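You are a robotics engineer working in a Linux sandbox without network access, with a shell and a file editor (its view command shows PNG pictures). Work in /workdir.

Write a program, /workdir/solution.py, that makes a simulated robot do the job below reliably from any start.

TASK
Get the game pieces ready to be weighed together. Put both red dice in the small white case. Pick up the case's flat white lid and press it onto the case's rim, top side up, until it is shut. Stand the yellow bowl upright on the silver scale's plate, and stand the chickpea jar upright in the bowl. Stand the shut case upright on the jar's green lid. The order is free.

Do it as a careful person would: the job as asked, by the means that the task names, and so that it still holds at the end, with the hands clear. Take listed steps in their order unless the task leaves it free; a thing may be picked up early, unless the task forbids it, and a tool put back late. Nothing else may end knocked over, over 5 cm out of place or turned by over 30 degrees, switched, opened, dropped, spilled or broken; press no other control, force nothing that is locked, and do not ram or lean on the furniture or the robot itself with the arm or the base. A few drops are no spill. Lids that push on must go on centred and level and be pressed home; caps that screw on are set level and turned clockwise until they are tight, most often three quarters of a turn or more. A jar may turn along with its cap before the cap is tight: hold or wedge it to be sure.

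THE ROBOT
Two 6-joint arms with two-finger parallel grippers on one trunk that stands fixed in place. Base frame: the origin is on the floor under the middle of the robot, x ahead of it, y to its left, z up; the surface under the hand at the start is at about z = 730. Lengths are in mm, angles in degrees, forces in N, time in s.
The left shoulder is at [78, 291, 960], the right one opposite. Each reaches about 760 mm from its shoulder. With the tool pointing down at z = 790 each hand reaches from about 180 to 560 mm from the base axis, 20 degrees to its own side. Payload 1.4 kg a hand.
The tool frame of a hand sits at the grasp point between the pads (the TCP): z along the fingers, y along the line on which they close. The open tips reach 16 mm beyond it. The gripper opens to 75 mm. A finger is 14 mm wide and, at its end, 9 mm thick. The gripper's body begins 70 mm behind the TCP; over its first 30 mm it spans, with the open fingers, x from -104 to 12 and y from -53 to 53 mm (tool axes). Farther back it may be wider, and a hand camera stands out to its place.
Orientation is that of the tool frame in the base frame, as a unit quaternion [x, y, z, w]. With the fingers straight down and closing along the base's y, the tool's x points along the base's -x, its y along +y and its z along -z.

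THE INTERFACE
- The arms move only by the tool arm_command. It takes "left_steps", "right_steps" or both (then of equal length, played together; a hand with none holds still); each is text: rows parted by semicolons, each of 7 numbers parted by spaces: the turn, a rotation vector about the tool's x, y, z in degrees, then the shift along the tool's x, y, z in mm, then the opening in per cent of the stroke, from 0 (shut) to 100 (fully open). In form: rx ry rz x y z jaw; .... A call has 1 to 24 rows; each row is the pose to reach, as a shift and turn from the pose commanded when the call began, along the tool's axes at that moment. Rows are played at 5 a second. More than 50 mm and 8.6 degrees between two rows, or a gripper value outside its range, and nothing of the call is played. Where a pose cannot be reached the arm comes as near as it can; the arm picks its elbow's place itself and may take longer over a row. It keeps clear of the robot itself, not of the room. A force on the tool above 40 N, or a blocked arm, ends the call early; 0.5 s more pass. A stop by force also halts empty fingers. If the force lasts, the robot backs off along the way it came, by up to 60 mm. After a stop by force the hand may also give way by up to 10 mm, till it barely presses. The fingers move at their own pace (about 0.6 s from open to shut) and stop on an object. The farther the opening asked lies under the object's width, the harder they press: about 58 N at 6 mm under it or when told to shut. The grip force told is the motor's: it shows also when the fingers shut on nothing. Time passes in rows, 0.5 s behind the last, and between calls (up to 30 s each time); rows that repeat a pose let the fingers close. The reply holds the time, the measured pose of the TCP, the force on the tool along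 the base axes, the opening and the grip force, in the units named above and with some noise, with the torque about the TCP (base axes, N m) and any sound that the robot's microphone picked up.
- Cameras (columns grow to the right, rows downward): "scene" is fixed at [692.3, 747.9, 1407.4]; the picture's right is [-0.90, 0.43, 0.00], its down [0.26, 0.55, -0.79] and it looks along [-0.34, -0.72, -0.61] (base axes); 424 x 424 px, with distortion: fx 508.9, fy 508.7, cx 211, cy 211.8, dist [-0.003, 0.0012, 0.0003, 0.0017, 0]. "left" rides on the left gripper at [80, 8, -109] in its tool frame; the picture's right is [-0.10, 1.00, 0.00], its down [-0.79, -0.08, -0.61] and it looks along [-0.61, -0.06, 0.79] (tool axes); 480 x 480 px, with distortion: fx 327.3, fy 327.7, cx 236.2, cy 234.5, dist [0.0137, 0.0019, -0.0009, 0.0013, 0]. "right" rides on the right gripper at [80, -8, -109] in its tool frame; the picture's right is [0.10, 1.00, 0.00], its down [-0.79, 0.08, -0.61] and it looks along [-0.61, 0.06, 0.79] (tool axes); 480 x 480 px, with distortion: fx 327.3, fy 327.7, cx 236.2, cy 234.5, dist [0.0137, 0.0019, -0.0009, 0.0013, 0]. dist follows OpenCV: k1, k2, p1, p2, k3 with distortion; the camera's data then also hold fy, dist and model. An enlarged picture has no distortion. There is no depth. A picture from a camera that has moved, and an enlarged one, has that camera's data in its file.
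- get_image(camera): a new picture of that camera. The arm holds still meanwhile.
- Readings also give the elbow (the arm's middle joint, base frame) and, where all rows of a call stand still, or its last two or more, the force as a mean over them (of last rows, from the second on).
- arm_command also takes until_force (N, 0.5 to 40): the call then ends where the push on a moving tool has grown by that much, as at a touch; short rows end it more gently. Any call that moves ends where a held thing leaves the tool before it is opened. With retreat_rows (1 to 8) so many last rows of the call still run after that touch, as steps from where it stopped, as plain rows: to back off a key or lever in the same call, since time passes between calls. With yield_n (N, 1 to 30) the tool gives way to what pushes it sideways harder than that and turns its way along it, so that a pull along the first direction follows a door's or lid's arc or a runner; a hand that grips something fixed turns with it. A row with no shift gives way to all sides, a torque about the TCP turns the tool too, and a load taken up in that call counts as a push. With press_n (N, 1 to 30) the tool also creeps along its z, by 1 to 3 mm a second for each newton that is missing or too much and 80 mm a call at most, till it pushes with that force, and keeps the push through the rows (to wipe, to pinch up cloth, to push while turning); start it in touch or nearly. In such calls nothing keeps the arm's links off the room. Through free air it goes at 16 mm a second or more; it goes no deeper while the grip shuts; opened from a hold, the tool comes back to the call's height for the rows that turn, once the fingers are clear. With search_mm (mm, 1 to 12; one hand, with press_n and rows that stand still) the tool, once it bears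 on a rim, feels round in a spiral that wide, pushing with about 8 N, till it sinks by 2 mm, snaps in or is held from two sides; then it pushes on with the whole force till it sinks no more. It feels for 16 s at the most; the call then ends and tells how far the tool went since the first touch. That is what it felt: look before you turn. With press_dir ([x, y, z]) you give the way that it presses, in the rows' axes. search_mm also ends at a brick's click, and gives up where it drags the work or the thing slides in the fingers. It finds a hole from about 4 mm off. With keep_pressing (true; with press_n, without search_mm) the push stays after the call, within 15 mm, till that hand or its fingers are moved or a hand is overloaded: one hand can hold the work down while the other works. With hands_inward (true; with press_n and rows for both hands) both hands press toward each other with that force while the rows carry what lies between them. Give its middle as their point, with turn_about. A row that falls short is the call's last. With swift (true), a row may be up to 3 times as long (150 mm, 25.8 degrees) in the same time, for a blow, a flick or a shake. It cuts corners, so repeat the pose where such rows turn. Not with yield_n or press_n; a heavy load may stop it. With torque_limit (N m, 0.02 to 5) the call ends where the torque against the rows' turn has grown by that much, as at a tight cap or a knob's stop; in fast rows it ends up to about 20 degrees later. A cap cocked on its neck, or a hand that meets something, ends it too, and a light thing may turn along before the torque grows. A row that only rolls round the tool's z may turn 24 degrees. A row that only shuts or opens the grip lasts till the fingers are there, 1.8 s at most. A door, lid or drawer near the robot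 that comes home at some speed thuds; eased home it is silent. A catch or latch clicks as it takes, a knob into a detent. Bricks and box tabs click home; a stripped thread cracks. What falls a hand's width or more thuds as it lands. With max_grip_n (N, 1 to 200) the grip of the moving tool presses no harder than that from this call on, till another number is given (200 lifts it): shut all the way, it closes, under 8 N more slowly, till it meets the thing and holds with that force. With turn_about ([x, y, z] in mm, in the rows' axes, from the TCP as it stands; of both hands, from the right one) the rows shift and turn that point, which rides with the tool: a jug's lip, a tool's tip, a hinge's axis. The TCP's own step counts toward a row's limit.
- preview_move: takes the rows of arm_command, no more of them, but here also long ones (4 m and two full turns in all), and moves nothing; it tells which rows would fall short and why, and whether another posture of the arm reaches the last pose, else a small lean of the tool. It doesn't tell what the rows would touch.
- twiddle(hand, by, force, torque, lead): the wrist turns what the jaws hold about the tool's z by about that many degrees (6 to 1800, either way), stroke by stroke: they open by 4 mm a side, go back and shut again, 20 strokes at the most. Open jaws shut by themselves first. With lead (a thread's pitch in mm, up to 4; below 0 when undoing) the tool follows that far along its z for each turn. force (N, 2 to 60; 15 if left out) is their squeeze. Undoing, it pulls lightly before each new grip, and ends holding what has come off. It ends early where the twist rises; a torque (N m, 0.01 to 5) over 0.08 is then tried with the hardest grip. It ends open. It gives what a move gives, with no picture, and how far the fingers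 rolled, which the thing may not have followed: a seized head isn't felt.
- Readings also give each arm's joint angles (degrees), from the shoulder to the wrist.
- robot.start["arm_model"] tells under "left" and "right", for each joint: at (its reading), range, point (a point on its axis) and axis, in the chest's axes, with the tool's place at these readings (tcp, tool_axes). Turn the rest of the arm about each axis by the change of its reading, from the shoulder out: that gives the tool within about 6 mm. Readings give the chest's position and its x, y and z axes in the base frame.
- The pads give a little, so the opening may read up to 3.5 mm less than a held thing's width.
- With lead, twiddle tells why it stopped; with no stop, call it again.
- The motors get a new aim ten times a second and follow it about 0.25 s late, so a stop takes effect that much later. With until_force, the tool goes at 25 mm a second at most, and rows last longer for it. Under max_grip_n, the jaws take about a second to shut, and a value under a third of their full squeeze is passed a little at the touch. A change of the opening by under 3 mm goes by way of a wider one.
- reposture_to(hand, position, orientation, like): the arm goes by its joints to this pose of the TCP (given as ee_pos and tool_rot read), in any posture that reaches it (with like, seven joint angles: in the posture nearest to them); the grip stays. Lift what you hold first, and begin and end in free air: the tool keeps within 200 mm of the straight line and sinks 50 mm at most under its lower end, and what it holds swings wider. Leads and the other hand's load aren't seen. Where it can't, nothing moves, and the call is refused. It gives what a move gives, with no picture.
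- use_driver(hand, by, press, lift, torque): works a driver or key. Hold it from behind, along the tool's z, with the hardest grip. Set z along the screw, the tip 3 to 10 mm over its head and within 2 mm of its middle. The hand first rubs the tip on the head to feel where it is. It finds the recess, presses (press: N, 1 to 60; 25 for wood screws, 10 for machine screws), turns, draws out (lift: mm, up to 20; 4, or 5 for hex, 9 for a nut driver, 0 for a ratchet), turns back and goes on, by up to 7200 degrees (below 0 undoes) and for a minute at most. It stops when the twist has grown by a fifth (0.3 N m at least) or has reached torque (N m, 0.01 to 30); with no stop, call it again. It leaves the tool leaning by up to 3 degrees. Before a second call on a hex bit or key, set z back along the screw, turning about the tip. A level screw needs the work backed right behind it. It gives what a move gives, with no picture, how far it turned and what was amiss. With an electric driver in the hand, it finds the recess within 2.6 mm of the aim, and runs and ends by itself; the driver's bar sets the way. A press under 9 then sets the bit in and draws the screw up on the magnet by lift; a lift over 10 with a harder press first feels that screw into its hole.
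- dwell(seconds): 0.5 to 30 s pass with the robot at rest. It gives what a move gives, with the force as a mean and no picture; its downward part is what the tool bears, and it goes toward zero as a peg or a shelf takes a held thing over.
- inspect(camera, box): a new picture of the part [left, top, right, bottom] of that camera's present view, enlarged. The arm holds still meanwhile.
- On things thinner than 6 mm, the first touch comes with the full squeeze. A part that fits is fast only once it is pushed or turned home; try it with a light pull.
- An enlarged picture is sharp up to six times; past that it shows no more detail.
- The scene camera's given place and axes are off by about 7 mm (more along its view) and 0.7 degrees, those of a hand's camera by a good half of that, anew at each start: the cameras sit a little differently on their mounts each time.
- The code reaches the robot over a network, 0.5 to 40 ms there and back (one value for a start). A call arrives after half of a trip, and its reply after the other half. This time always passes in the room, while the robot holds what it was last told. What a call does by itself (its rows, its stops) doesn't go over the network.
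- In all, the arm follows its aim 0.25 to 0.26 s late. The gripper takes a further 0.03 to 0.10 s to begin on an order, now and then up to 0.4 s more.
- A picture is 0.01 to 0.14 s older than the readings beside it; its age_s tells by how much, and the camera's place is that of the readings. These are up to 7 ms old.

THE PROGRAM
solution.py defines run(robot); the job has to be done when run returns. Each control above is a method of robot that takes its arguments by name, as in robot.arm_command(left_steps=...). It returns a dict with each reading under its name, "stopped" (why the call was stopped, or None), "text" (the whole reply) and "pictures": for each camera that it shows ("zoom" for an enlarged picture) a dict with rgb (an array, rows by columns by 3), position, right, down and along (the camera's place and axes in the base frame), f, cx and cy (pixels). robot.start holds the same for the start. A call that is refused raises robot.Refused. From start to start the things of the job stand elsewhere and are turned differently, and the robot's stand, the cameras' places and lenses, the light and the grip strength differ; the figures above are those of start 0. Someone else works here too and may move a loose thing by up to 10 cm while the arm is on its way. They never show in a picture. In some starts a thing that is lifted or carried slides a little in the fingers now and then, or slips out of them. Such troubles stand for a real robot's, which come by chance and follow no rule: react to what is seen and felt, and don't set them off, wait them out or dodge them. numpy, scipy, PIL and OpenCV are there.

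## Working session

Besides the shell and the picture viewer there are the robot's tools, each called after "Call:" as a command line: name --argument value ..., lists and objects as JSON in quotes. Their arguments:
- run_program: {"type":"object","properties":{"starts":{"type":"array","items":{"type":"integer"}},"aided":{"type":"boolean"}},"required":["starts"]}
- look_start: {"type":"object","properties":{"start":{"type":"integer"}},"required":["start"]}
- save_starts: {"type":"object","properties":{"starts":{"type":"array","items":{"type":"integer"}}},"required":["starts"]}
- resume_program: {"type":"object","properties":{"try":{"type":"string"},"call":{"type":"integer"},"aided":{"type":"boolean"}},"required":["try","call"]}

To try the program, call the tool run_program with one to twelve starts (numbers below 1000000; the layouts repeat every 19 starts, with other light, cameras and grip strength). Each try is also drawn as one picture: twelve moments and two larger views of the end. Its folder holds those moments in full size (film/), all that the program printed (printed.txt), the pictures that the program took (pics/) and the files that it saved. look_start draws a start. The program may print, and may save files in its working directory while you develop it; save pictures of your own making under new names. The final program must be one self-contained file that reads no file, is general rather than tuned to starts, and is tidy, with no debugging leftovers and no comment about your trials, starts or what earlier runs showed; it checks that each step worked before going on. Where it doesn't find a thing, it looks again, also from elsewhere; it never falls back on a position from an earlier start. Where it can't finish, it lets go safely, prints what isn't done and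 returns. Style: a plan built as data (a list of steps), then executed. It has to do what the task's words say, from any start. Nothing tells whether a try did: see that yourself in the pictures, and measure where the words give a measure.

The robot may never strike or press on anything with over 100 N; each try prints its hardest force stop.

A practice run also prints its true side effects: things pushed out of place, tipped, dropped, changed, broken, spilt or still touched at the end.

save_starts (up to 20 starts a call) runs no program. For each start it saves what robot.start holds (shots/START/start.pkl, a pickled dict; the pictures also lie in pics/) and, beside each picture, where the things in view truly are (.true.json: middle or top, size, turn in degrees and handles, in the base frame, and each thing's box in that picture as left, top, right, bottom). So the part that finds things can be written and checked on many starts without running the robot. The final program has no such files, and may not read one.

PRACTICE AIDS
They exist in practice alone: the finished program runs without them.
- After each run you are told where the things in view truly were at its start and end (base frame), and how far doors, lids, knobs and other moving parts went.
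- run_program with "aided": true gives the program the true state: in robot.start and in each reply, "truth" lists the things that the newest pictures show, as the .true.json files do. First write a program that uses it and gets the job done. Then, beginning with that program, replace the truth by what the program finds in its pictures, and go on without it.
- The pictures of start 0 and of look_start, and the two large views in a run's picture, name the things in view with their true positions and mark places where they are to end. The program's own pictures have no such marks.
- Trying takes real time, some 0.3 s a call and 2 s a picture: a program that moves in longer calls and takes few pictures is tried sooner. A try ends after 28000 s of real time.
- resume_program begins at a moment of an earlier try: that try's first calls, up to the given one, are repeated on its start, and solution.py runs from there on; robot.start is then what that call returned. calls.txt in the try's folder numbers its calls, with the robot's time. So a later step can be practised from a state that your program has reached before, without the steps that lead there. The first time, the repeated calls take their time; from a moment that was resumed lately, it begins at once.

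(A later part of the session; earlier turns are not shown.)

View /workdir/pics/scenes_a.png

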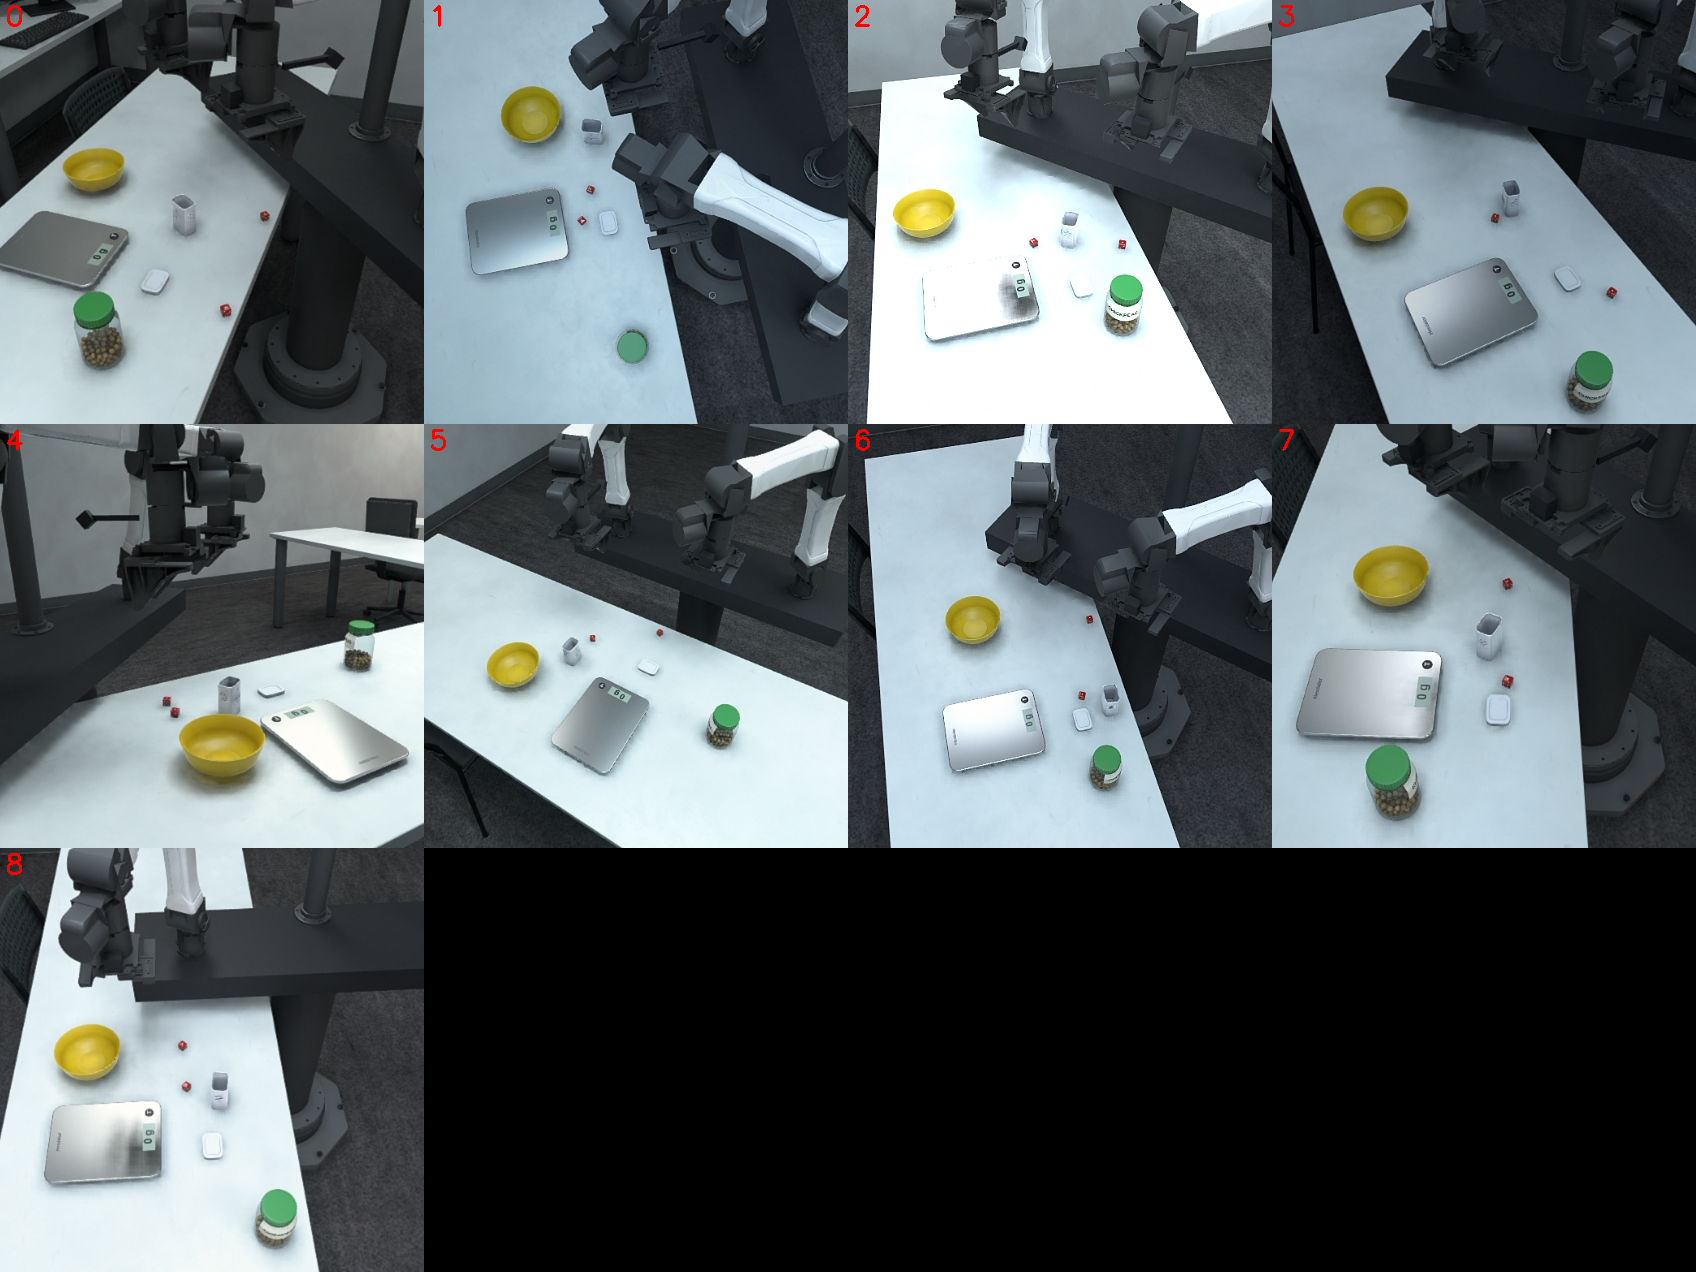

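View /workdir/pics/scenes_b.png

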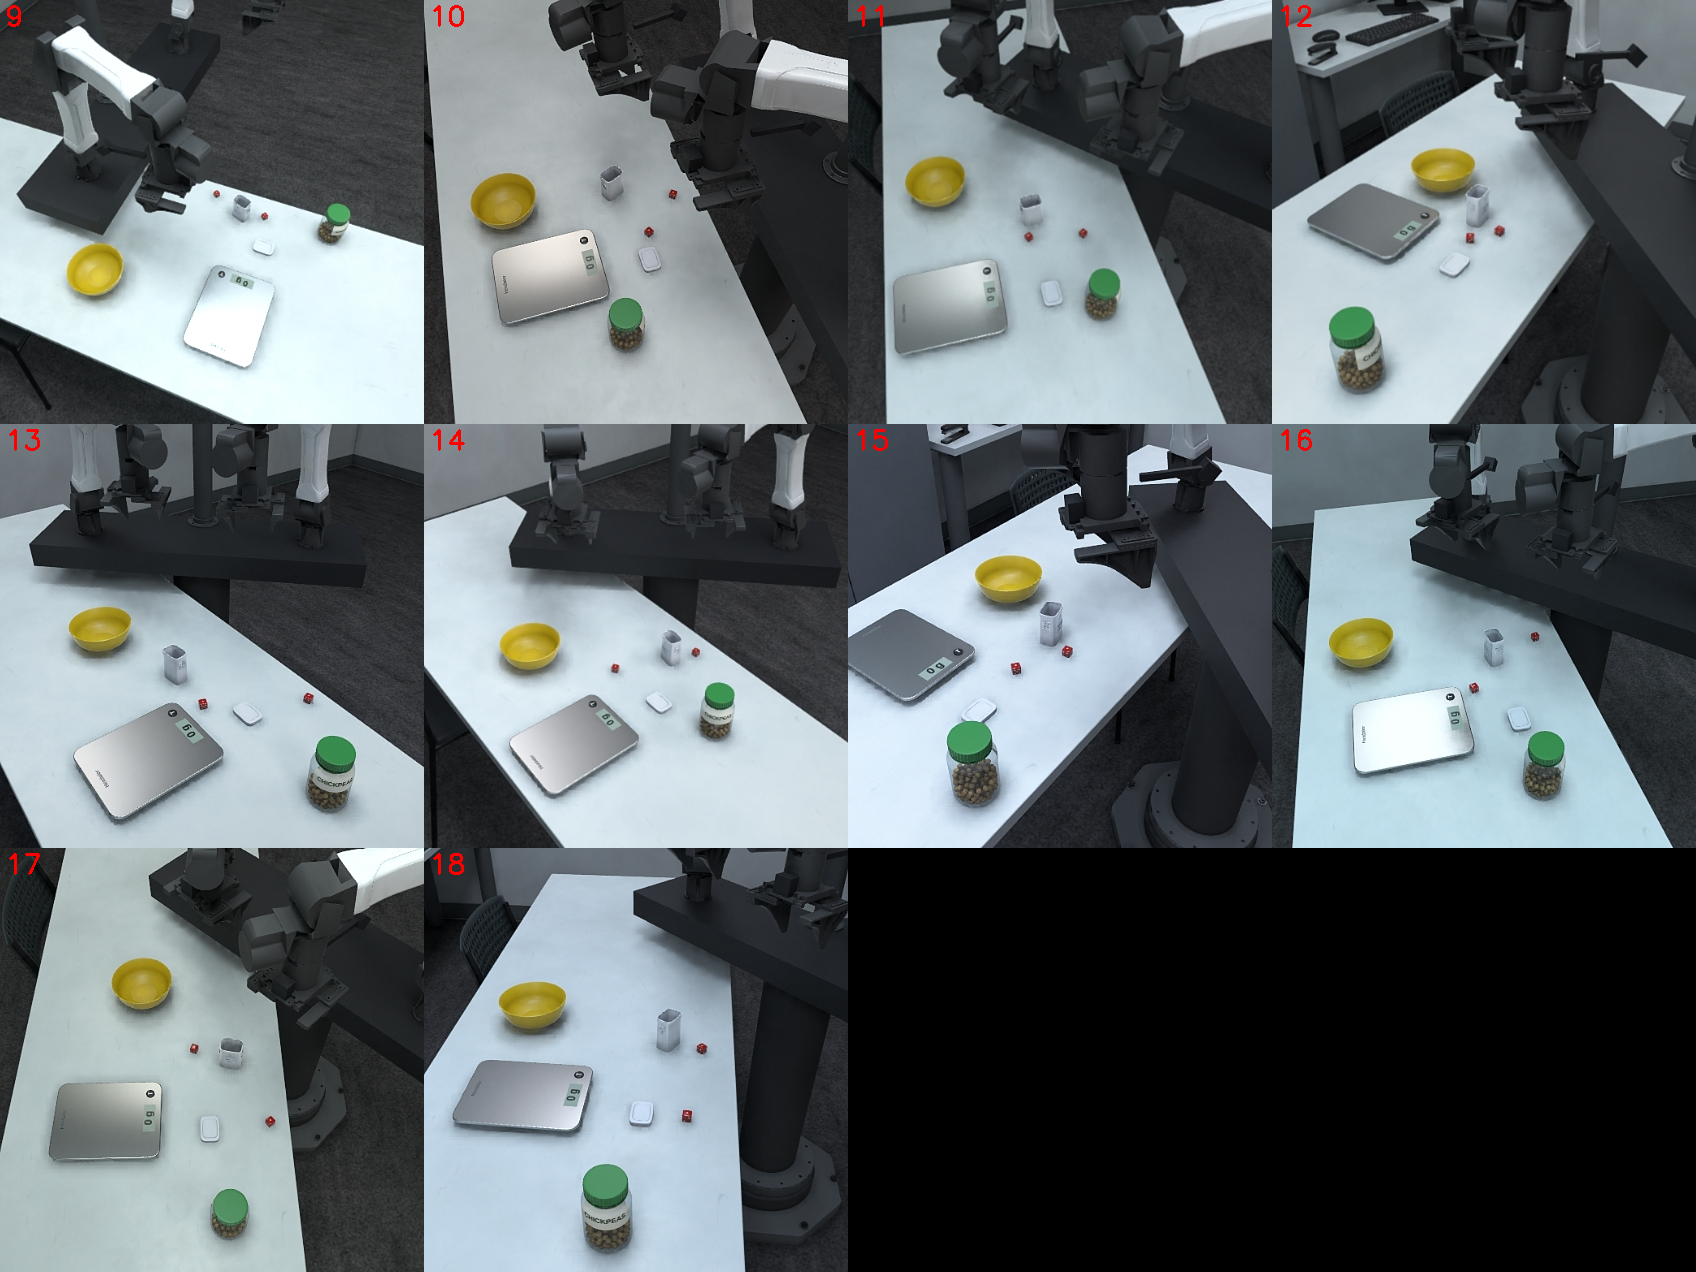

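```bash
cd /workdir; mkdir -p dev; cat > dev/kin.py <<'E'
import numpy as np
from scipy.spatial.transform import Rotation as Rot
def rv(v): return Rot.from_rotvec(np.radians(v)).as_matrix()
def vr(R): return np.degrees(Rot.from_matrix(R).as_rotvec())
def tool_R(az, pitch):
    a,p=np.radians(az),np.radians(pitch)
    z=np.array([np.cos(a)*np.cos(p),np.sin(a)*np.cos(p),-np.sin(p)])
    y=np.array([-np.sin(a),np.cos(a),0])
    return np.column_stack([np.cross(y,z),y,z])
class Simple:
    def __init__(s,robot,side):
        s.r=robot;s.side=side;s.last=robot.start
        s.p=np.array(robot.start[side+'_ee_pos']);s.R=Rot.from_quat(robot.start[side+'_tool_rot']).as_matrix();s.jaw=100
    def go(s,p,R=None,jaw=None,step=40,**k):
        R=s.R if R is None else R
        if jaw is not None:s.jaw=jaw
        d=s.R.T@(np.array(p,float)-s.p);w=vr(s.R.T@R)
        n=int(max(1,np.ceil(np.linalg.norm(d)/step),np.ceil(np.linalg.norm(w)/8)))
        rows=[' '.join('%.3f'%x for x in [*(w*i/n),*(d*i/n),s.jaw]) for i in list(range(1,n+1))+[n]]
        s.last=s.r.arm_command(**{s.side+'_steps':';'.join(rows)},**k)
        s.p=np.array(p,float);s.R=R
        return s.last
E
cat dev/kin.py > solution.py; cat >> solution.py <<'E'
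import os,time
def run(robot):
    print(os.getcwd(), [a for a in dir(robot) if not a.startswith('_')])
    L=Simple(robot,'left')
    r=L.go([480,107,850],tool_R(0,90))
    print(r['text']); print({k:v for k,v in r.items() if k not in('text','pictures')}); print(r['pictures'].keys())
    t=time.time();r=robot.get_image(camera='left');print(time.time()-t);print(r['text'],r.keys())
    r=L.go([503,107,780],tool_R(0,90))
    print(r['text'])
    r=robot.get_image(camera='left')
    r=robot.inspect(camera='left',box=[140,120,340,320]);print(r['text'],{a:(b if a!='rgb' else b.shape) for a,b in r['pictures']['zoom'].items()})
    r=robot.inspect(camera='scene',box=[120,247,190,317]);print(r['text'],{a:(b if a!='rgb' else b.shape) for a,b in r['pictures']['zoom'].items()})
    r=L.go([503,107,880],tool_R(0,90))
    r=L.go([392,-15,860],tool_R(14,90))
    print(r['text'])
    r=robot.get_image(camera='left')
    r=robot.inspect(camera='left',box=[140,80,340,280])
    r=robot.inspect(camera='scene',box=[150,180,220,250])
    r=robot.inspect(camera='scene',box=[50,280,150,380])
    r=robot.inspect(camera='scene',box=[50,130,140,200])
    r=robot.inspect(camera='scene',box=[0,170,150,320])
    try: print(robot.preview_move(left_steps='0 0 0 -300 0 0 100')['text'])
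    except Exception as e: print(e)
E
```

```text
(no output)
```

Call:
run_program --starts '[0]' --aided true

```text
start 0: the program ran to its end; ended at 7 s after 15 calls; force stops 0; side effects: none; picture: runs/002_start0/film.png
truly, at the start (base frame, mm): dice middle [227.0, 29.0, 738.0], turned -3.0 degrees; small case middle [392.0, -15.0, 765.0], turned 104.0 degrees; dice middle [419.0, 227.0, 738.0], turned 85.0 degrees; bowl middle [511.0, -261.0, 758.0], turned -19.0 degrees; kitchen scale pan top [648.0, -68.0, 748.0], turned -135.0 degrees; chickpea jar middle [631.0, 216.0, 784.0], turned -16.0 degrees; chickpea jar lid middle [631.0, 216.0, 834.0], turned -16.0 degrees; small case lid middle [503.0, 107.0, 735.0], turned -135.0 degrees; kitchen scale tare button middle [536.0, -34.0, 749.0], slid to -0.0 (shut 0.0, open 2.0); kitchen scale middle [636.0, -56.0, 739.0], turned -135.0 degrees
truly, at the end (base frame, mm): dice middle [227.0, 29.0, 738.0], turned -3.0 degrees; small case middle [392.0, -15.0, 765.0], turned 104.0 degrees; dice middle [419.0, 227.0, 738.0], turned 85.0 degrees; bowl middle [511.0, -261.0, 758.0], turned -19.0 degrees; kitchen scale pan top [648.0, -68.0, 748.0], turned -135.0 degrees; chickpea jar middle [631.0, 216.0, 784.0], turned -16.0 degrees; chickpea jar lid middle [631.0, 216.0, 834.0], turned -16.0 degrees; kitchen scale tare button middle [536.0, -34.0, 749.0], slid to -0.0 (shut 0.0, open 2.0); small case lid middle [503.0, 107.0, 735.0], turned -135.0 degrees; kitchen scale middle [636.0, -56.0, 739.0], turned -135.0 degrees
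truly, parts that move: kitchen scale tare button slides from 0 (shut) to 2 (open) mm: -0 at the start, -0 to -0 on the way, -0 at the end
[636.0, -56.0, 739.0], 'size': [170.0, 220.0, 18.0], 'yaw': -135.0, 'tilt': 0, 'foot_top_z': [730.0, 748.0]}]}
dict_keys([])
1.4190788269042969
taken dict_keys(['stopped', 'text', 'taken', 'truth', 'pictures'])
time: 3.4
left_ee_pos: [500.2, 106.7, 779.9]
left_tool_rot: [0.001, 1.0, -0.002, 0.001]
left_ft_force: [-2.8, 1.5, 0.9]
left_torque: [0.0, 0.02, 0.01]
left_gripper_width: 75.1
left_gripper_force: 0.1
left_joint angles: [21.7, 71.2, 0.0, 38.1, 70.5, 89.9, 21.7]
left_elbow: [311.2, 198.7, 1046.8]
right_ee_pos: [306.9, -127.9, 999.1]
right_tool_rot: [-0.001, 1.0, 0.004, 0.0]
right_ft_force: [-0.7, -0.1, -0.4]
right_torque: [0.0, 0.01, -0.02]
right_gripper_width: 75.0
right_gripper_force: 0.0
right_joint angles: [30.4, 14.5, 0.0, 83.9, 81.4, 89.5, 30.3]
right_elbow: [131.8, -258.6, 1215.4]
left joints allow a turn about the tool's z of: [140.0, -90.0]
chest position: [0.0, -0.1, 959.9]
chest axes: [[1.0, 0.0, 0.0], [0.0, 1.0, 0.0], [0.0, 0.0, 1.0]]
2.40 times; it has an f, cx and cy of its own {'position': array([420.1, 114. , 888.7]), 'right': array([ 0.0993,  0.9951, -0.0028]), 'down': array([ 0.7867, -0.0767,  0.6125]), 'along': array([ 0.6093, -0.063 , -0.7905]), 'f': 786.8, 'cx': 231.2, 'cy': 274.4, 'age_s': 0.035, 'rgb': (480, 480, 3)}
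6.05 times; it has an f, cx and cy of its own {'position': array([ 692.3,  747.9, 1407.4]), 'right': array([-0.9038,  0.4279,  0.    ]), 'down': array([ 0.2603,  0.5499, -0.7936]), 'along': array([-0.3396, -0.7173, -0.6084]), 'f': 3078.2, 'cx': 551.2, 'cy': -213.1, 'age_s': 0.041, 'rgb': (424, 424, 3)}
time: 6.3
left_ee_pos: [388.1, -14.1, 832.4]
left_tool_rot: [-0.119, 0.993, -0.002, -0.004]
left_ft_force: [3.9, -2.9, -1.7]
left_torque: [-0.05, -0.01, -0.02]
left_gripper_width: 75.1
left_gripper_force: 0.0
left_joint angles: [39.2, 53.5, 0.0, 60.4, 66.3, 89.6, 52.7]
left_elbow: [238.5, 153.0, 1116.8]
right_ee_pos: [306.9, -127.9, 999.2]
right_tool_rot: [-0.001, 1.0, 0.004, 0.0]
right_ft_force: [0.5, -0.3, 0.0]
right_torque: [-0.02, 0.0, -0.03]
right_gripper_width: 75.0
right_gripper_force: 0.0
right_joint angles: [30.4, 14.5, 0.0, 83.9, 81.4, 89.5, 30.3]
right_elbow: [131.8, -258.6, 1215.4]
left joints allow a turn about the tool's z of: [0.0, -60.0]
chest position: [0.0, -0.1, 959.9]
chest axes: [[1.0, 0.0, 0.0], [0.0, 1.0, 0.0], [0.0, 0.0, 1.0]]
left hand would fall short: row 1 (row 1: joint 4 at its end (1 is at the shoulder); short by 229.0 mm and 0.0 degrees; no clear posture reaches the last pose from here)
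```

```bash
cd /workdir/runs/002_start0; ls . pics film; cat calls.txt | cut -c1-200; head -c 2500 printed.txt; cd pics; python3 -c "
import cv2,numpy as np,glob
fs=sorted(f for f in glob.glob('*.png') if not f.startswith('000'))
print(fs)
ims=[cv2.resize(cv2.imread(f),(480,480)) for f in fs]
while len(ims)%4: ims.append(ims[0]*0)
cv2.imwrite('/workdir/pics/m.png',np.vstack([np.hstack(ims[i:i+4]) for i in range(0,len(ims),4)]))
"
```

```text
.:
calls.txt
film
film.png
pics
printed.txt
solution.py

film:
00_0s.png
01_0s.png
02_0s.png
03_6s.png
04_6s.png
05_6s.png
06_6s.png
07_6s.png
08_6s.png
09_7s.png
10_7s.png
11_7s.png

pics:
000_left.json
000_left.png
000_right.json
000_right.png
000_scene.json
000_scene.png
002_left.json
002_left.png
004_left.json
004_left.png
005_zoom.json
005_zoom.png
006_zoom.json
006_zoom.png
010_left.json
010_left.png
011_zoom.json
011_zoom.png
012_zoom.json
012_zoom.png
013_zoom.json
013_zoom.png
014_zoom.json
014_zoom.png
015_zoom.json
015_zoom.png
1 2.2 s arm_command
2 2.2 s get_image
3 3.4 s arm_command
4 3.4 s get_image
5 3.4 s inspect
6 3.5 s inspect
7 4.6 s arm_command
8 6.3 s arm_command
9 6.3 s get_image
10 6.4 s inspect
11 6.4 s inspect
12 6.4 s inspect
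13 6.5 s inspect
14 6.5 s inspect
15 6.5 s preview_move
/workdir/runs/002_start0 ['Refused', 'start']
time: 2.2
left_ee_pos: [478.6, 102.1, 851.5]
left_tool_rot: [0.001, 1.0, -0.003, 0.002]
left_ft_force: [-7.7, 3.2, -0.5]
left_torque: [-0.03, -0.01, 0.02]
left_gripper_width: 75.1
left_gripper_force: 0.1
left_joint angles: [23.1, 60.5, 0.0, 42.9, 76.3, 89.8, 23.0]
left_elbow: [290.4, 203.6, 1091.4]
right_ee_pos: [306.9, -127.9, 999.1]
right_tool_rot: [-0.001, 1.0, 0.004, 0.0]
right_ft_force: [0.6, -0.7, 0.1]
right_torque: [-0.01, -0.02, 0.01]
right_gripper_width: 75.0
right_gripper_force: 0.1
right_joint angles: [30.4, 14.5, 0.0, 83.9, 81.4, 89.5, 30.3]
right_elbow: [131.8, -258.6, 1215.4]
left joints allow a turn about the tool's z of: [140.0, -90.0]
chest position: [0.0, -0.1, 959.9]
chest axes: [[1.0, 0.0, 0.0], [0.0, 1.0, 0.0], [0.0, 0.0, 1.0]]
{'stopped': None, 'time': 2.2, 'left_ee_pos': [478.6, 102.1, 851.5], 'left_tool_rot': [0.001, 1.0, -0.003, 0.002], 'left_ft_force': [-7.7, 3.2, -0.5], 'left_torque': [-0.03, -0.01, 0.02], 'left_gripper_width': 75.1, 'left_gripper_force': 0.1, 'left_joint angles': [23.1, 60.5, 0.0, 42.9, 76.3, 89.8, 23.0], 'left_elbow': [290.4, 203.6, 1091.4], 'right_ee_pos': [306.9, -127.9, 999.1], 'right_tool_rot': [-0.001, 1.0, 0.004, 0.0], 'right_ft_force': [0.6, -0.7, 0.1], 'right_torque': [-0.01, -0.02, 0.01], 'right_gripper_width': 75.0, 'right_gripper_force': 0.1, 'right_joint angles': [30.4, 14.5, 0.0, 83.9, 81.4, 89.5, 30.3], 'right_elbow': [131.8, -258.6, 1215.4], "left joints allow a turn about the tool's z of": [140.0, -90.0], 'chest position': [0.0, -0.1, 959.9], 'chest axes': [[1.0, 0.0, 0.0], [0.0, 1.0, 0.0], [0.0, 0.0, 1.0]], 'truth': [{'name': 'dice', 'centre': [227.0, 29.0, 738.0], 'size': [16.0, 16.0, 16.0], 'yaw': -3.0, 'tilt':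 0, 'foot_top_z': [730.0, 746.0]}, {'name': 'small case', 'centre': [392.0, -15.0, 765.0], 'size': [48.0, 34.0, 71.0], 'yaw': 104.0, 'tilt': 0, 'foot_top_z': [730.0, 801.0]}, {'name': 'dice', 'centre': [419.0, 227.0, 738.0], 'size': [16.0, 16.0, 16.0], 'yaw': 85.0, 'tilt': 0, 'foot_top_z': [730.0, 746.0]}, {'name': 'bowl', 'centre': [511.0, -261.0, 758.0], 'size': [140.0, 136.0, 56.0], 'yaw': -19.0, 'tilt': 0, 'foot_top_z': [730.0, 786.0]}, {'name': 'kitchen scale pan', 'top': [648.0, -68.0, 748.0], 'size': [146.0, 140.0], 'yaw': -135.0}, {'name': 'chickpea jar', 'centre': [631.0, 216.0, 784.0], 'size': [68.0, 68.0, 108.0], 'yaw': -16.0, 'tilt': 0, 'foot_top_z': [730.0, 838.0]}, {'name': 'chickpea jar lid', 'centre': [631.0, 216.0, 834.0], '['002_left.png', '004_left.png', '005_zoom.png', '006_zoom.png', '010_left.png', '011_zoom.png', '012_zoom.png', '013_zoom.png', '014_zoom.png', '015_zoom.png']
```

View /workdir/pics/m.png

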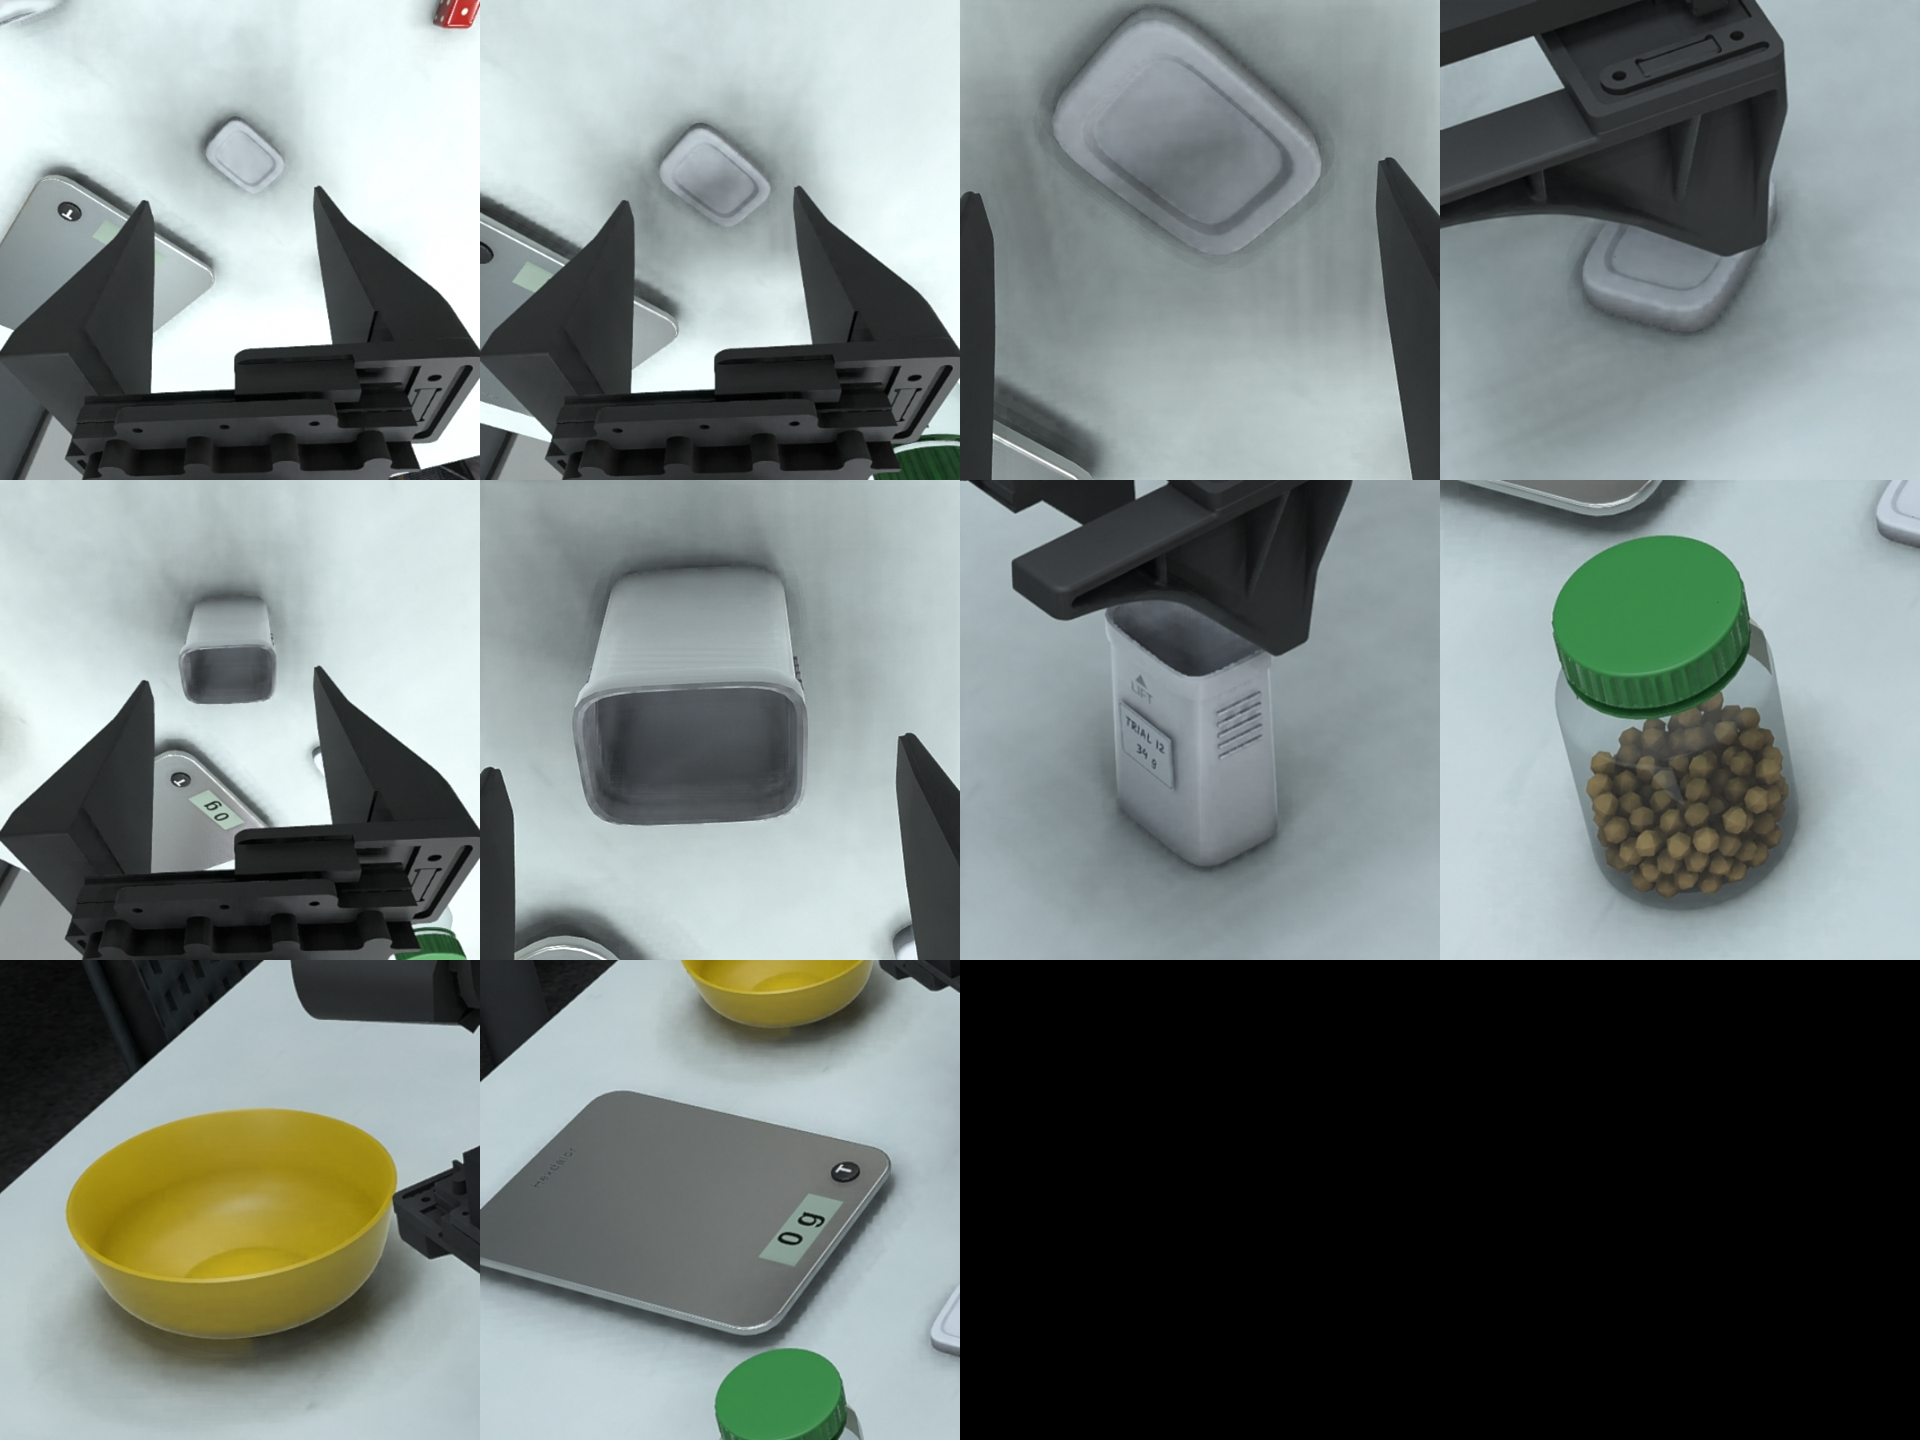

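```bash
cd /workdir; cat dev/kin.py > solution.py; cat >> solution.py <<'E'
def run(robot):
    L=Simple(robot,'left')
    def show(tag,r):
        p=np.array(r['left_ee_pos']);R=Rot.from_quat(r['left_tool_rot']).as_matrix()
        extra=[l for l in r['text'].split('\n') if not l.startswith(('left_','right_','chest','time','left joints','truth'))]
        print(tag,r['time'],'cmd',L.p,'err',np.round(p-L.p,1),np.round(vr(R@L.R.T),1),'F',r['left_ft_force'],r['stopped'],extra)
    for p,R in [([480,107,850],tool_R(0,90)),([503,107,780],tool_R(0,90)),([503,107,880],tool_R(0,90)),([392,-15,860],tool_R(14,90)),([392,-15,900],tool_R(14,90)),([392,-15,860],tool_R(14,90)),([392,-15,862],tool_R(14,90)),([392,-15,864],tool_R(14,90)),([392,-15,866],tool_R(14,90)),([394,-15,866],tool_R(14,90)),([396,-15,866],tool_R(14,90)),([398,-15,866],tool_R(14,90)),([398,-13,866],tool_R(14,90)),([398,-11,866],tool_R(14,90)),([398,-9,866],tool_R(14,90)),([500,100,950],tool_R(-20,50)),([680,0,950],tool_R(-25,25)),([680,0,900],tool_R(-25,25)),([680,0,950],tool_R(-25,25)),([400,100,950],tool_R(0,90))]:
        show('go   ',L.go(p,R))
        show('dwell',robot.dwell(seconds=1))
E
```

```text
(no output)
```

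Call:
run_program --starts '[0]'

```text
start 0: the program ran to its end; ended at 56 s after 40 calls; force stops 0; side effects: none; picture: runs/003_start0/film.png
truly, at the start (base frame, mm): dice middle [227.0, 29.0, 738.0], turned -3.0 degrees; small case middle [392.0, -15.0, 765.0], turned 104.0 degrees; dice middle [419.0, 227.0, 738.0], turned 85.0 degrees; bowl middle [511.0, -261.0, 758.0], turned -19.0 degrees; kitchen scale pan top [648.0, -68.0, 748.0], turned -135.0 degrees; chickpea jar middle [631.0, 216.0, 784.0], turned -16.0 degrees; chickpea jar lid middle [631.0, 216.0, 834.0], turned -16.0 degrees; small case lid middle [503.0, 107.0, 735.0], turned -135.0 degrees; kitchen scale tare button middle [536.0, -34.0, 749.0], slid to -0.0 (shut 0.0, open 2.0); kitchen scale middle [636.0, -56.0, 739.0], turned -135.0 degrees
truly, at the end (base frame, mm): dice middle [227.0, 29.0, 738.0], turned -3.0 degrees; small case middle [392.0, -15.0, 765.0], turned 104.0 degrees; dice middle [419.0, 227.0, 738.0], turned 85.0 degrees; bowl middle [511.0, -261.0, 758.0], turned -19.0 degrees; kitchen scale pan top [648.0, -68.0, 748.0], turned -135.0 degrees; chickpea jar middle [631.0, 216.0, 784.0], turned -16.0 degrees; chickpea jar lid middle [631.0, 216.0, 834.0], turned -16.0 degrees; small case lid middle [503.0, 107.0, 735.0], turned -135.0 degrees; kitchen scale tare button middle [536.0, -34.0, 749.0], slid to -0.0 (shut 0.0, open 2.0); kitchen scale middle [636.0, -56.0, 739.0], turned -135.0 degrees
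truly, parts that move: kitchen scale tare button slides from 0 (shut) to 2 (open) mm: -0 at the start, -0 to -0 on the way, -0 at the end
l 22.2 cmd [392. -15. 864.] err [ -1.5  -1.3 -22.5] [-0.6 -0.5  0. ] F [0.7, -0.8, 0.7] None []
go    23.1 cmd [392. -15. 866.] err [ -2.4  -0.8 -24.3] [-0.5 -0.3  0. ] F [0.6, -1.0, -0.7] None []
dwell 24.6 cmd [392. -15. 866.] err [ -2.4  -0.8 -24.3] [-0.5 -0.3  0. ] F [1.2, -0.6, 0.5] None []
go    25.5 cmd [394. -15. 866.] err [ -4.    0.  -23.8] [-0.4 -0.3  0.1] F [-3.7, 3.2, -0.7] None []
dwell 27.1 cmd [394. -15. 866.] err [ -3.9  -0.1 -23.8] [-0.4 -0.3  0.1] F [-4.1, 2.5, -1.3] None []
go    28.0 cmd [396. -15. 866.] err [ -3.1  -1.5 -20.2] [-0.7 -0.7  0.1] F [-5.1, 4.1, -0.2] None []
dwell 29.5 cmd [396. -15. 866.] err [ -3.   -1.5 -20.2] [-0.7 -0.7  0.1] F [-6.1, 3.4, -0.7] None []
go    30.4 cmd [398. -15. 866.] err [ -4.3  -1.9 -20.7] [-0.7 -0.6  0.1] F [-6.2, 3.4, -0.4] None []
dwell 31.9 cmd [398. -15. 866.] err [ -4.2  -1.9 -20.7] [-0.7 -0.6  0.1] F [-4.7, 3.6, 0.2] None []
go    32.9 cmd [398. -13. 866.] err [ -3.2  -2.5 -20.5] [-0.7 -0.6  0.1] F [0.6, -0.9, 1.3] None []
dwell 34.4 cmd [398. -13. 866.] err [ -3.2  -2.4 -20.7] [-0.7 -0.6  0.1] F [-1.2, 0.0, 0.1] None []
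go    35.3 cmd [398. -11. 866.] err [ -4.   -2.7 -22.5] [-0.4 -0.3  0.1] F [1.8, -1.9, 0.7] None []
dwell 36.9 cmd [398. -11. 866.] err [ -4.   -2.6 -22.6] [-0.4 -0.3  0.1] F [1.6, -2.0, 0.0] None []
go    37.8 cmd [398.  -9. 866.] err [ -4.5  -2.6 -24.8] [-0.3 -0.   0.1] F [1.9, -2.7, 0.1] None []
dwell 39.3 cmd [398.  -9. 866.] err [ -4.5  -2.5 -24.8] [-0.2 -0.   0.1] F [3.0, -2.4, -0.2] None []
go    41.4 cmd [500. 100. 950.] err [ -3.   -0.6 -27.1] [ 0.3 -0.1  0.3] F [3.3, -3.3, 1.3] None []
dwell 43.0 cmd [500. 100. 950.] err [ -3.   -0.5 -27.1] [ 0.3 -0.1  0.3] F [4.3, -2.7, 0.0] None []
go    44.9 cmd [680.   0. 950.] err [ -5.    2.1 -16. ] [-0.3 -0.2  0.5] F [-7.7, 3.4, -1.0] None []
dwell 46.4 cmd [680.   0. 950.] err [ -5.    1.7 -15.9] [-0.4 -0.2  0.4] F [-5.0, 2.8, 0.8] None []
go    47.5 cmd [680.   0. 900.] err [ -2.    0.3 -10.3] [-0.7 -0.8  0.4] F [-3.2, 2.2, 1.8] None []
dwell 49.0 cmd [680.   0. 900.] err [ -2.    0.4 -10.2] [-0.7 -0.8  0.4] F [-1.3, 0.2, 1.1] None []
go    50.2 cmd [680.   0. 950.] err [ -4.6   3.1 -40.2] [0.4 1.3 0.3] F [0.0, -0.8, -2.6] None []
dwell 51.7 cmd [680.   0. 950.] err [ -4.6   3.1 -39.9] [0.4 1.3 0.3] F [0.9, -0.9, -3.0] None []
go    54.2 cmd [400. 100. 950.] err [ -3.9  -1.4 -28.2] [ 0.3 -0.2 -0.5] F [1.2, -2.3, 0.5] None []
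dwell 55.8 cmd [400. 100. 950.] err [ -3.9  -1.3 -28.2] [ 0.3 -0.2 -0.5] F [2.3, -1.8, 0.0] None []
```

```bash
cd /workdir; cat $(ls -d runs/* | tail -1)/printed.txt | cut -c1-250
```

```text
go    2.2 cmd [480. 107. 850.] err [-1.3 -4.5  0.4] [-0.2 -0.1 -0.1] F [-7.2, 3.1, -0.6] None []
dwell 3.7 cmd [480. 107. 850.] err [-1.2 -4.4  0.4] [-0.2 -0.1 -0. ] F [-7.9, 1.9, -0.7] None []
go    4.8 cmd [503. 107. 780.] err [-3.  -0.3  0. ] [-0.1  0.1 -0.1] F [-3.4, 1.2, -0.2] None []
dwell 6.3 cmd [503. 107. 780.] err [-2.9 -0.2 -0.1] [-0.1  0.1 -0. ] F [-4.7, 1.7, 1.5] None []
go    7.6 cmd [503. 107. 880.] err [ -5.9   1.4 -29.6] [-0.1  0.2 -0.1] F [5.1, -2.4, -1.4] None ['left hand out of reach, approached as far as the arm can: row 3 (row 3: joint 4 at its end (1 is at the shoulder); short by 23.0 mm and 0.0 degrees)']
dwell 9.1 cmd [503. 107. 880.] err [ -6.5   1.8 -30.1] [-0.1  0.5 -0.1] F [2.9, -1.4, -1.3] None []
go    10.8 cmd [392. -15. 860.] err [ -3.5   0.8 -27.3] [-0.   0.2  0.1] F [9.8, -8.0, -0.1] None []
dwell 12.3 cmd [392. -15. 860.] err [ -4.4   0.7 -27.7] [0.1 0.4 0. ] F [4.1, -3.0, -0.4] None []
go    13.3 cmd [392. -15. 900.] err [ -4.1   1.6 -33.3] [0.4 0.7 0. ] F [-4.8, 3.5, -1.7] None []
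dwell 14.8 cmd [392. -15. 900.] err [ -3.8   0.2 -32.2] [ 0.3  0.6 -0.1] F [-0.6, 0.7, -1.8] None []
go    15.7 cmd [392. -15. 860.] err [  0.1  -2.4 -17.5] [-0.9 -0.8  0. ] F [0.6, -0.2, 0.3] None []
dwell 17.3 cmd [392. -15. 860.] err [  0.1  -2.3 -17.6] [-0.8 -0.8  0. ] F [0.9, -0.6, 1.6] None []
go    18.2 cmd [392. -15. 862.] err [ -0.8  -1.4 -20.6] [-0.7 -0.7  0. ] F [0.5, -1.1, 0.9] None []
dwell 19.7 cmd [392. -15. 862.] err [ -0.8  -1.4 -20.7] [-0.7 -0.7  0. ] F [1.3, -1.0, 0.8] None []
go    20.6 cmd [392. -15. 864.] err [ -1.5  -1.4 -22.4] [-0.6 -0.5  0. ] F [1.2, -1.4, -0.3] None []
dwell 22.2 cmd [392. -15. 864.] err [ -1.5  -1.3 -22.5] [-0.6 -0.5  0. ] F [0.7, -0.8, 0.7] None []
go    23.1 cmd [392. -15. 866.] err [ -2.4  -0.8 -24.3] [-0.5 -0.3  0. ] F [0.6, -1.0, -0.7] None []
dwell 24.6 cmd [392. -15. 866.] err [ -2.4  -0.8 -24.3] [-0.5 -0.3  0. ] F [1.2, -0.6, 0.5] None []
go    25.5 cmd [394. -15. 866.] err [ -4.    0.  -23.8] [-0.4 -0.3  0.1] F [-3.7, 3.2, -0.7] None []
dwell 27.1 cmd [394. -15. 866.] err [ -3.9  -0.1 -23.8] [-0.4 -0.3  0.1] F [-4.1, 2.5, -1.3] None []
go    28.0 cmd [396. -15. 866.] err [ -3.1  -1.5 -20.2] [-0.7 -0.7  0.1] F [-5.1, 4.1, -0.2] None []
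dwell 29.5 cmd [396. -15. 866.] err [ -3.   -1.5 -20.2] [-0.7 -0.7  0.1] F [-6.1, 3.4, -0.7] None []
go    30.4 cmd [398. -15. 866.] err [ -4.3  -1.9 -20.7] [-0.7 -0.6  0.1] F [-6.2, 3.4, -0.4] None []
dwell 31.9 cmd [398. -15. 866.] err [ -4.2  -1.9 -20.7] [-0.7 -0.6  0.1] F [-4.7, 3.6, 0.2] None []
go    32.9 cmd [398. -13. 866.] err [ -3.2  -2.5 -20.5] [-0.7 -0.6  0.1] F [0.6, -0.9, 1.3] None []
dwell 34.4 cmd [398. -13. 866.] err [ -3.2  -2.4 -20.7] [-0.7 -0.6  0.1] F [-1.2, 0.0, 0.1] None []
go    35.3 cmd [398. -11. 866.] err [ -4.   -2.7 -22.5] [-0.4 -0.3  0.1] F [1.8, -1.9, 0.7] None []
dwell 36.9 cmd [398. -11. 866.] err [ -4.   -2.6 -22.6] [-0.4 -0.3  0.1] F [1.6, -2.0, 0.0] None []
go    37.8 cmd [398.  -9. 866.] err [ -4.5  -2.6 -24.8] [-0.3 -0.   0.1] F [1.9, -2.7, 0.1] None []
dwell 39.3 cmd [398.  -9. 866.] err [ -4.5  -2.5 -24.8] [-0.2 -0.   0.1] F [3.0, -2.4, -0.2] None []
go    41.4 cmd [500. 100. 950.] err [ -3.   -0.6 -27.1] [ 0.3 -0.1  0.3] F [3.3, -3.3, 1.3] None []
dwell 43.0 cmd [500. 100. 950.] err [ -3.   -0.5 -27.1] [ 0.3 -0.1  0.3] F [4.3, -2.7, 0.0] None []
go    44.9 cmd [680.   0. 950.] err [ -5.    2.1 -16. ] [-0.3 -0.2  0.5] F [-7.7, 3.4, -1.0] None []
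dwell 46.4 cmd [680.   0. 950.] err [ -5.    1.7 -15.9] [-0.4 -0.2  0.4] F [-5.0, 2.8, 0.8] None []
go    47.5 cmd [680.   0. 900.] err [ -2.    0.3 -10.3] [-0.7 -0.8  0.4] F [-3.2, 2.2, 1.8] None []
dwell 49.0 cmd [680.   0. 900.] err [ -2.    0.4 -10.2] [-0.7 -0.8  0.4] F [-1.3, 0.2, 1.1] None []
go    50.2 cmd [680.   0. 950.] err [ -4.6   3.1 -40.2] [0.4 1.3 0.3] F [0.0, -0.8, -2.6] None []
dwell 51.7 cmd [680.   0. 950.] err [ -4.6   3.1 -39.9] [0.4 1.3 0.3] F [0.9, -0.9, -3.0] None []
go    54.2 cmd [400. 100. 950.] err [ -3.9  -1.4 -28.2] [ 0.3 -0.2 -0.5] F [1.2, -2.3, 0.5] None []
dwell 55.8 cmd [400. 100. 950.] err [ -3.9  -1.3 -28.2] [ 0.3 -0.2 -0.5] F [2.3, -1.8, 0.0] None []
```

```bash
cd /workdir; cat > dev/chain.py <<'E'
import numpy as np
from scipy.spatial.transform import Rotation as Rot
def axis_turn(a, deg):
    t=np.radians(deg); K=np.array([[0,-a[2],a[1]],[a[2],0,-a[0]],[-a[1],a[0],0]])
    return np.eye(3)+np.sin(t)*K+(1-np.cos(t))*K@K
class Chain:
    def __init__(s,start,side):
        m=start['arm_model'][side]; use=[0,1,3,4,5,6]
        C=np.array(start['chest axes']).T; c=np.array(start['chest position'])
        C=np.eye(3); c=np.array([0,0,960.])
        s.at=np.array(m['at'])[use]; s.rng=np.array(m['range'])[use]
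        s.pt=np.array(m['point'])[use]@C.T+c; s.ax=np.array(m['axis'])[use]@C.T
        s.ax/=np.linalg.norm(s.ax,axis=1)[:,None]
        s.tcp=C@np.array(m['tcp'])+c; s.R0=Rot.from_matrix(C@np.array(m['tool_axes']).T).as_matrix()
    def fk(s,q,jac=False):
        R=np.eye(3);t=np.zeros(3);A=[];P=[]
        for a,p,d in zip(s.ax,s.pt,np.asarray(q)-s.at):
            A.append(R@a);P.append(R@p+t)
            Q=axis_turn(a,d); t=t+R@(p-Q@p); R=R@Q
        p=R@s.tcp+t
        if not jac: return p,R@s.R0
        A=np.array(A);P=np.array(P)
        return p,R@s.R0,np.vstack([np.radians(np.cross(A,p-P)).T,A.T])
    def ik(s,p,R,q=None,margin=0):
        q=np.array(s.at if q is None else q,float)
        for i in range(60):
            pp,RR,J=s.fk(q,True)
            e=np.r_[p-pp,np.degrees(Rot.from_matrix(R@RR.T).as_rotvec())]
            W=np.array([1,1,1,4,4,4.])
            if np.abs(e*W).max()<0.01:break
            Jw=J*W[:,None]
            d=np.linalg.solve(Jw.T@Jw+0.01*np.eye(6),Jw.T@(e*W))
            q=np.clip(q+d*min(1,20/np.abs(d).max()),s.rng[:,0]+margin,s.rng[:,1]-margin)
        return q,np.abs(e*W).max()
E
cat > /tmp/t.py <<'E'
import sys;sys.path.insert(0,'/workdir/dev')
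from chain import *
from kin import *
import pickle
np.set_printoptions(precision=2,suppress=True,linewidth=150)
d=pickle.load(open('shots/0/start.pkl','rb'))
c=Chain(d,'left')
for q,p in [([21.7,71.2,38.1,70.5,89.9,21.7],[500.2,106.7,779.9]),([39.2,53.5,60.4,66.3,89.6,52.7],[388.1,-14.1,832.4]),([23.1,60.5,42.9,76.3,89.8,23.0],[478.6,102.1,851.5])]:
    pp,R=c.fk(q);print(pp-p,Rot.from_matrix(R).as_quat())
for s in (0,1,2,8):
  d=pickle.load(open(f'shots/{s}/start.pkl','rb'))
  for side in ('left','right'):
    c=Chain(d,side)
    p,R,J=c.fk([0,0,90,0,90,0],True);print(s,side,p,R.ravel())
c=Chain(d,'left')
# max radial reach by pitch and height
for z in (745,780,810,835,860,900,930,960):
    out=[]
    for pitch in (90,75,60,45,35,30,25,20,10,0):
        best=0;q=None
        for r in range(350,800,5):
            q,e=c.ik(np.array([60+r,300,z]),tool_R(0,pitch),q,margin=2)
            if e<0.1:best=r;bq=q
        out.append(best)
    print(z,out,bq)
E
python3 /tmp/t.py
```

```text
[0.59 0.08 0.52] [ 0.  1. -0.  0.]
[ 0.16 -0.23  0.35] [-0.12  0.99 -0.   -0.  ]
[ 0.13 -0.02 -0.26] [ 0.  1. -0.  0.]
0 left [ 565.32  299.98 1240.01] [-0.  0.  1.  0.  1. -0. -1.  0. -0.]
0 right [ 565.3  -300.01 1240.13] [ 0.  0.  1. -0.  1. -0. -1. -0.  0.]
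1 left [ 565.28  300.1  1240.12] [ 0. -0.  1. -0.  1.  0. -1. -0.  0.]
1 right [ 565.34 -300.02 1240.09] [ 0. -0.  1. -0.  1.  0. -1. -0.  0.]
2 left [ 565.37  300.   1239.97] [ 0.  0.  1.  0.  1. -0. -1.  0.  0.]
2 right [ 565.37 -300.05 1239.95] [-0. -0.  1. -0.  1.  0. -1. -0. -0.]
8 left [ 565.26  300.01 1239.98] [-0. -0.  1.  0.  1.  0. -1.  0. -0.]
8 right [ 565.32 -300.02 1239.92] [-0.  0.  1.  0.  1. -0. -1.  0. -0.]
745 [490, 555, 615, 670, 705, 715, 730, 735, 745, 745] [  0.   104.25  24.38 -38.62  90.     0.  ]
780 [485, 550, 615, 670, 705, 720, 730, 740, 755, 755] [  0.   99.2  26.4 -35.6  90.    0. ]
810 [480, 545, 610, 670, 705, 720, 735, 745, 760, 765] [  0.    99.46  18.68 -28.14  90.     0.  ]
835 [475, 540, 605, 665, 705, 720, 735, 745, 760, 770] [  0.    97.98  15.91 -23.89  90.     0.  ]
860 [465, 535, 600, 665, 700, 715, 730, 745, 765, 770] [  0.    89.82  26.96 -26.78  90.     0.  ]
900 [445, 520, 585, 655, 695, 710, 725, 740, 760, 775] [  0.    87.91  21.69 -19.6   90.     0.  ]
930 [425, 505, 575, 645, 685, 705, 720, 735, 760, 775] [  0.    84.48  21.87 -16.35  90.     0.  ]
960 [395, 490, 560, 630, 675, 695, 715, 730, 755, 770] [  0.    77.6   29.05 -16.65  90.     0.  ]
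```

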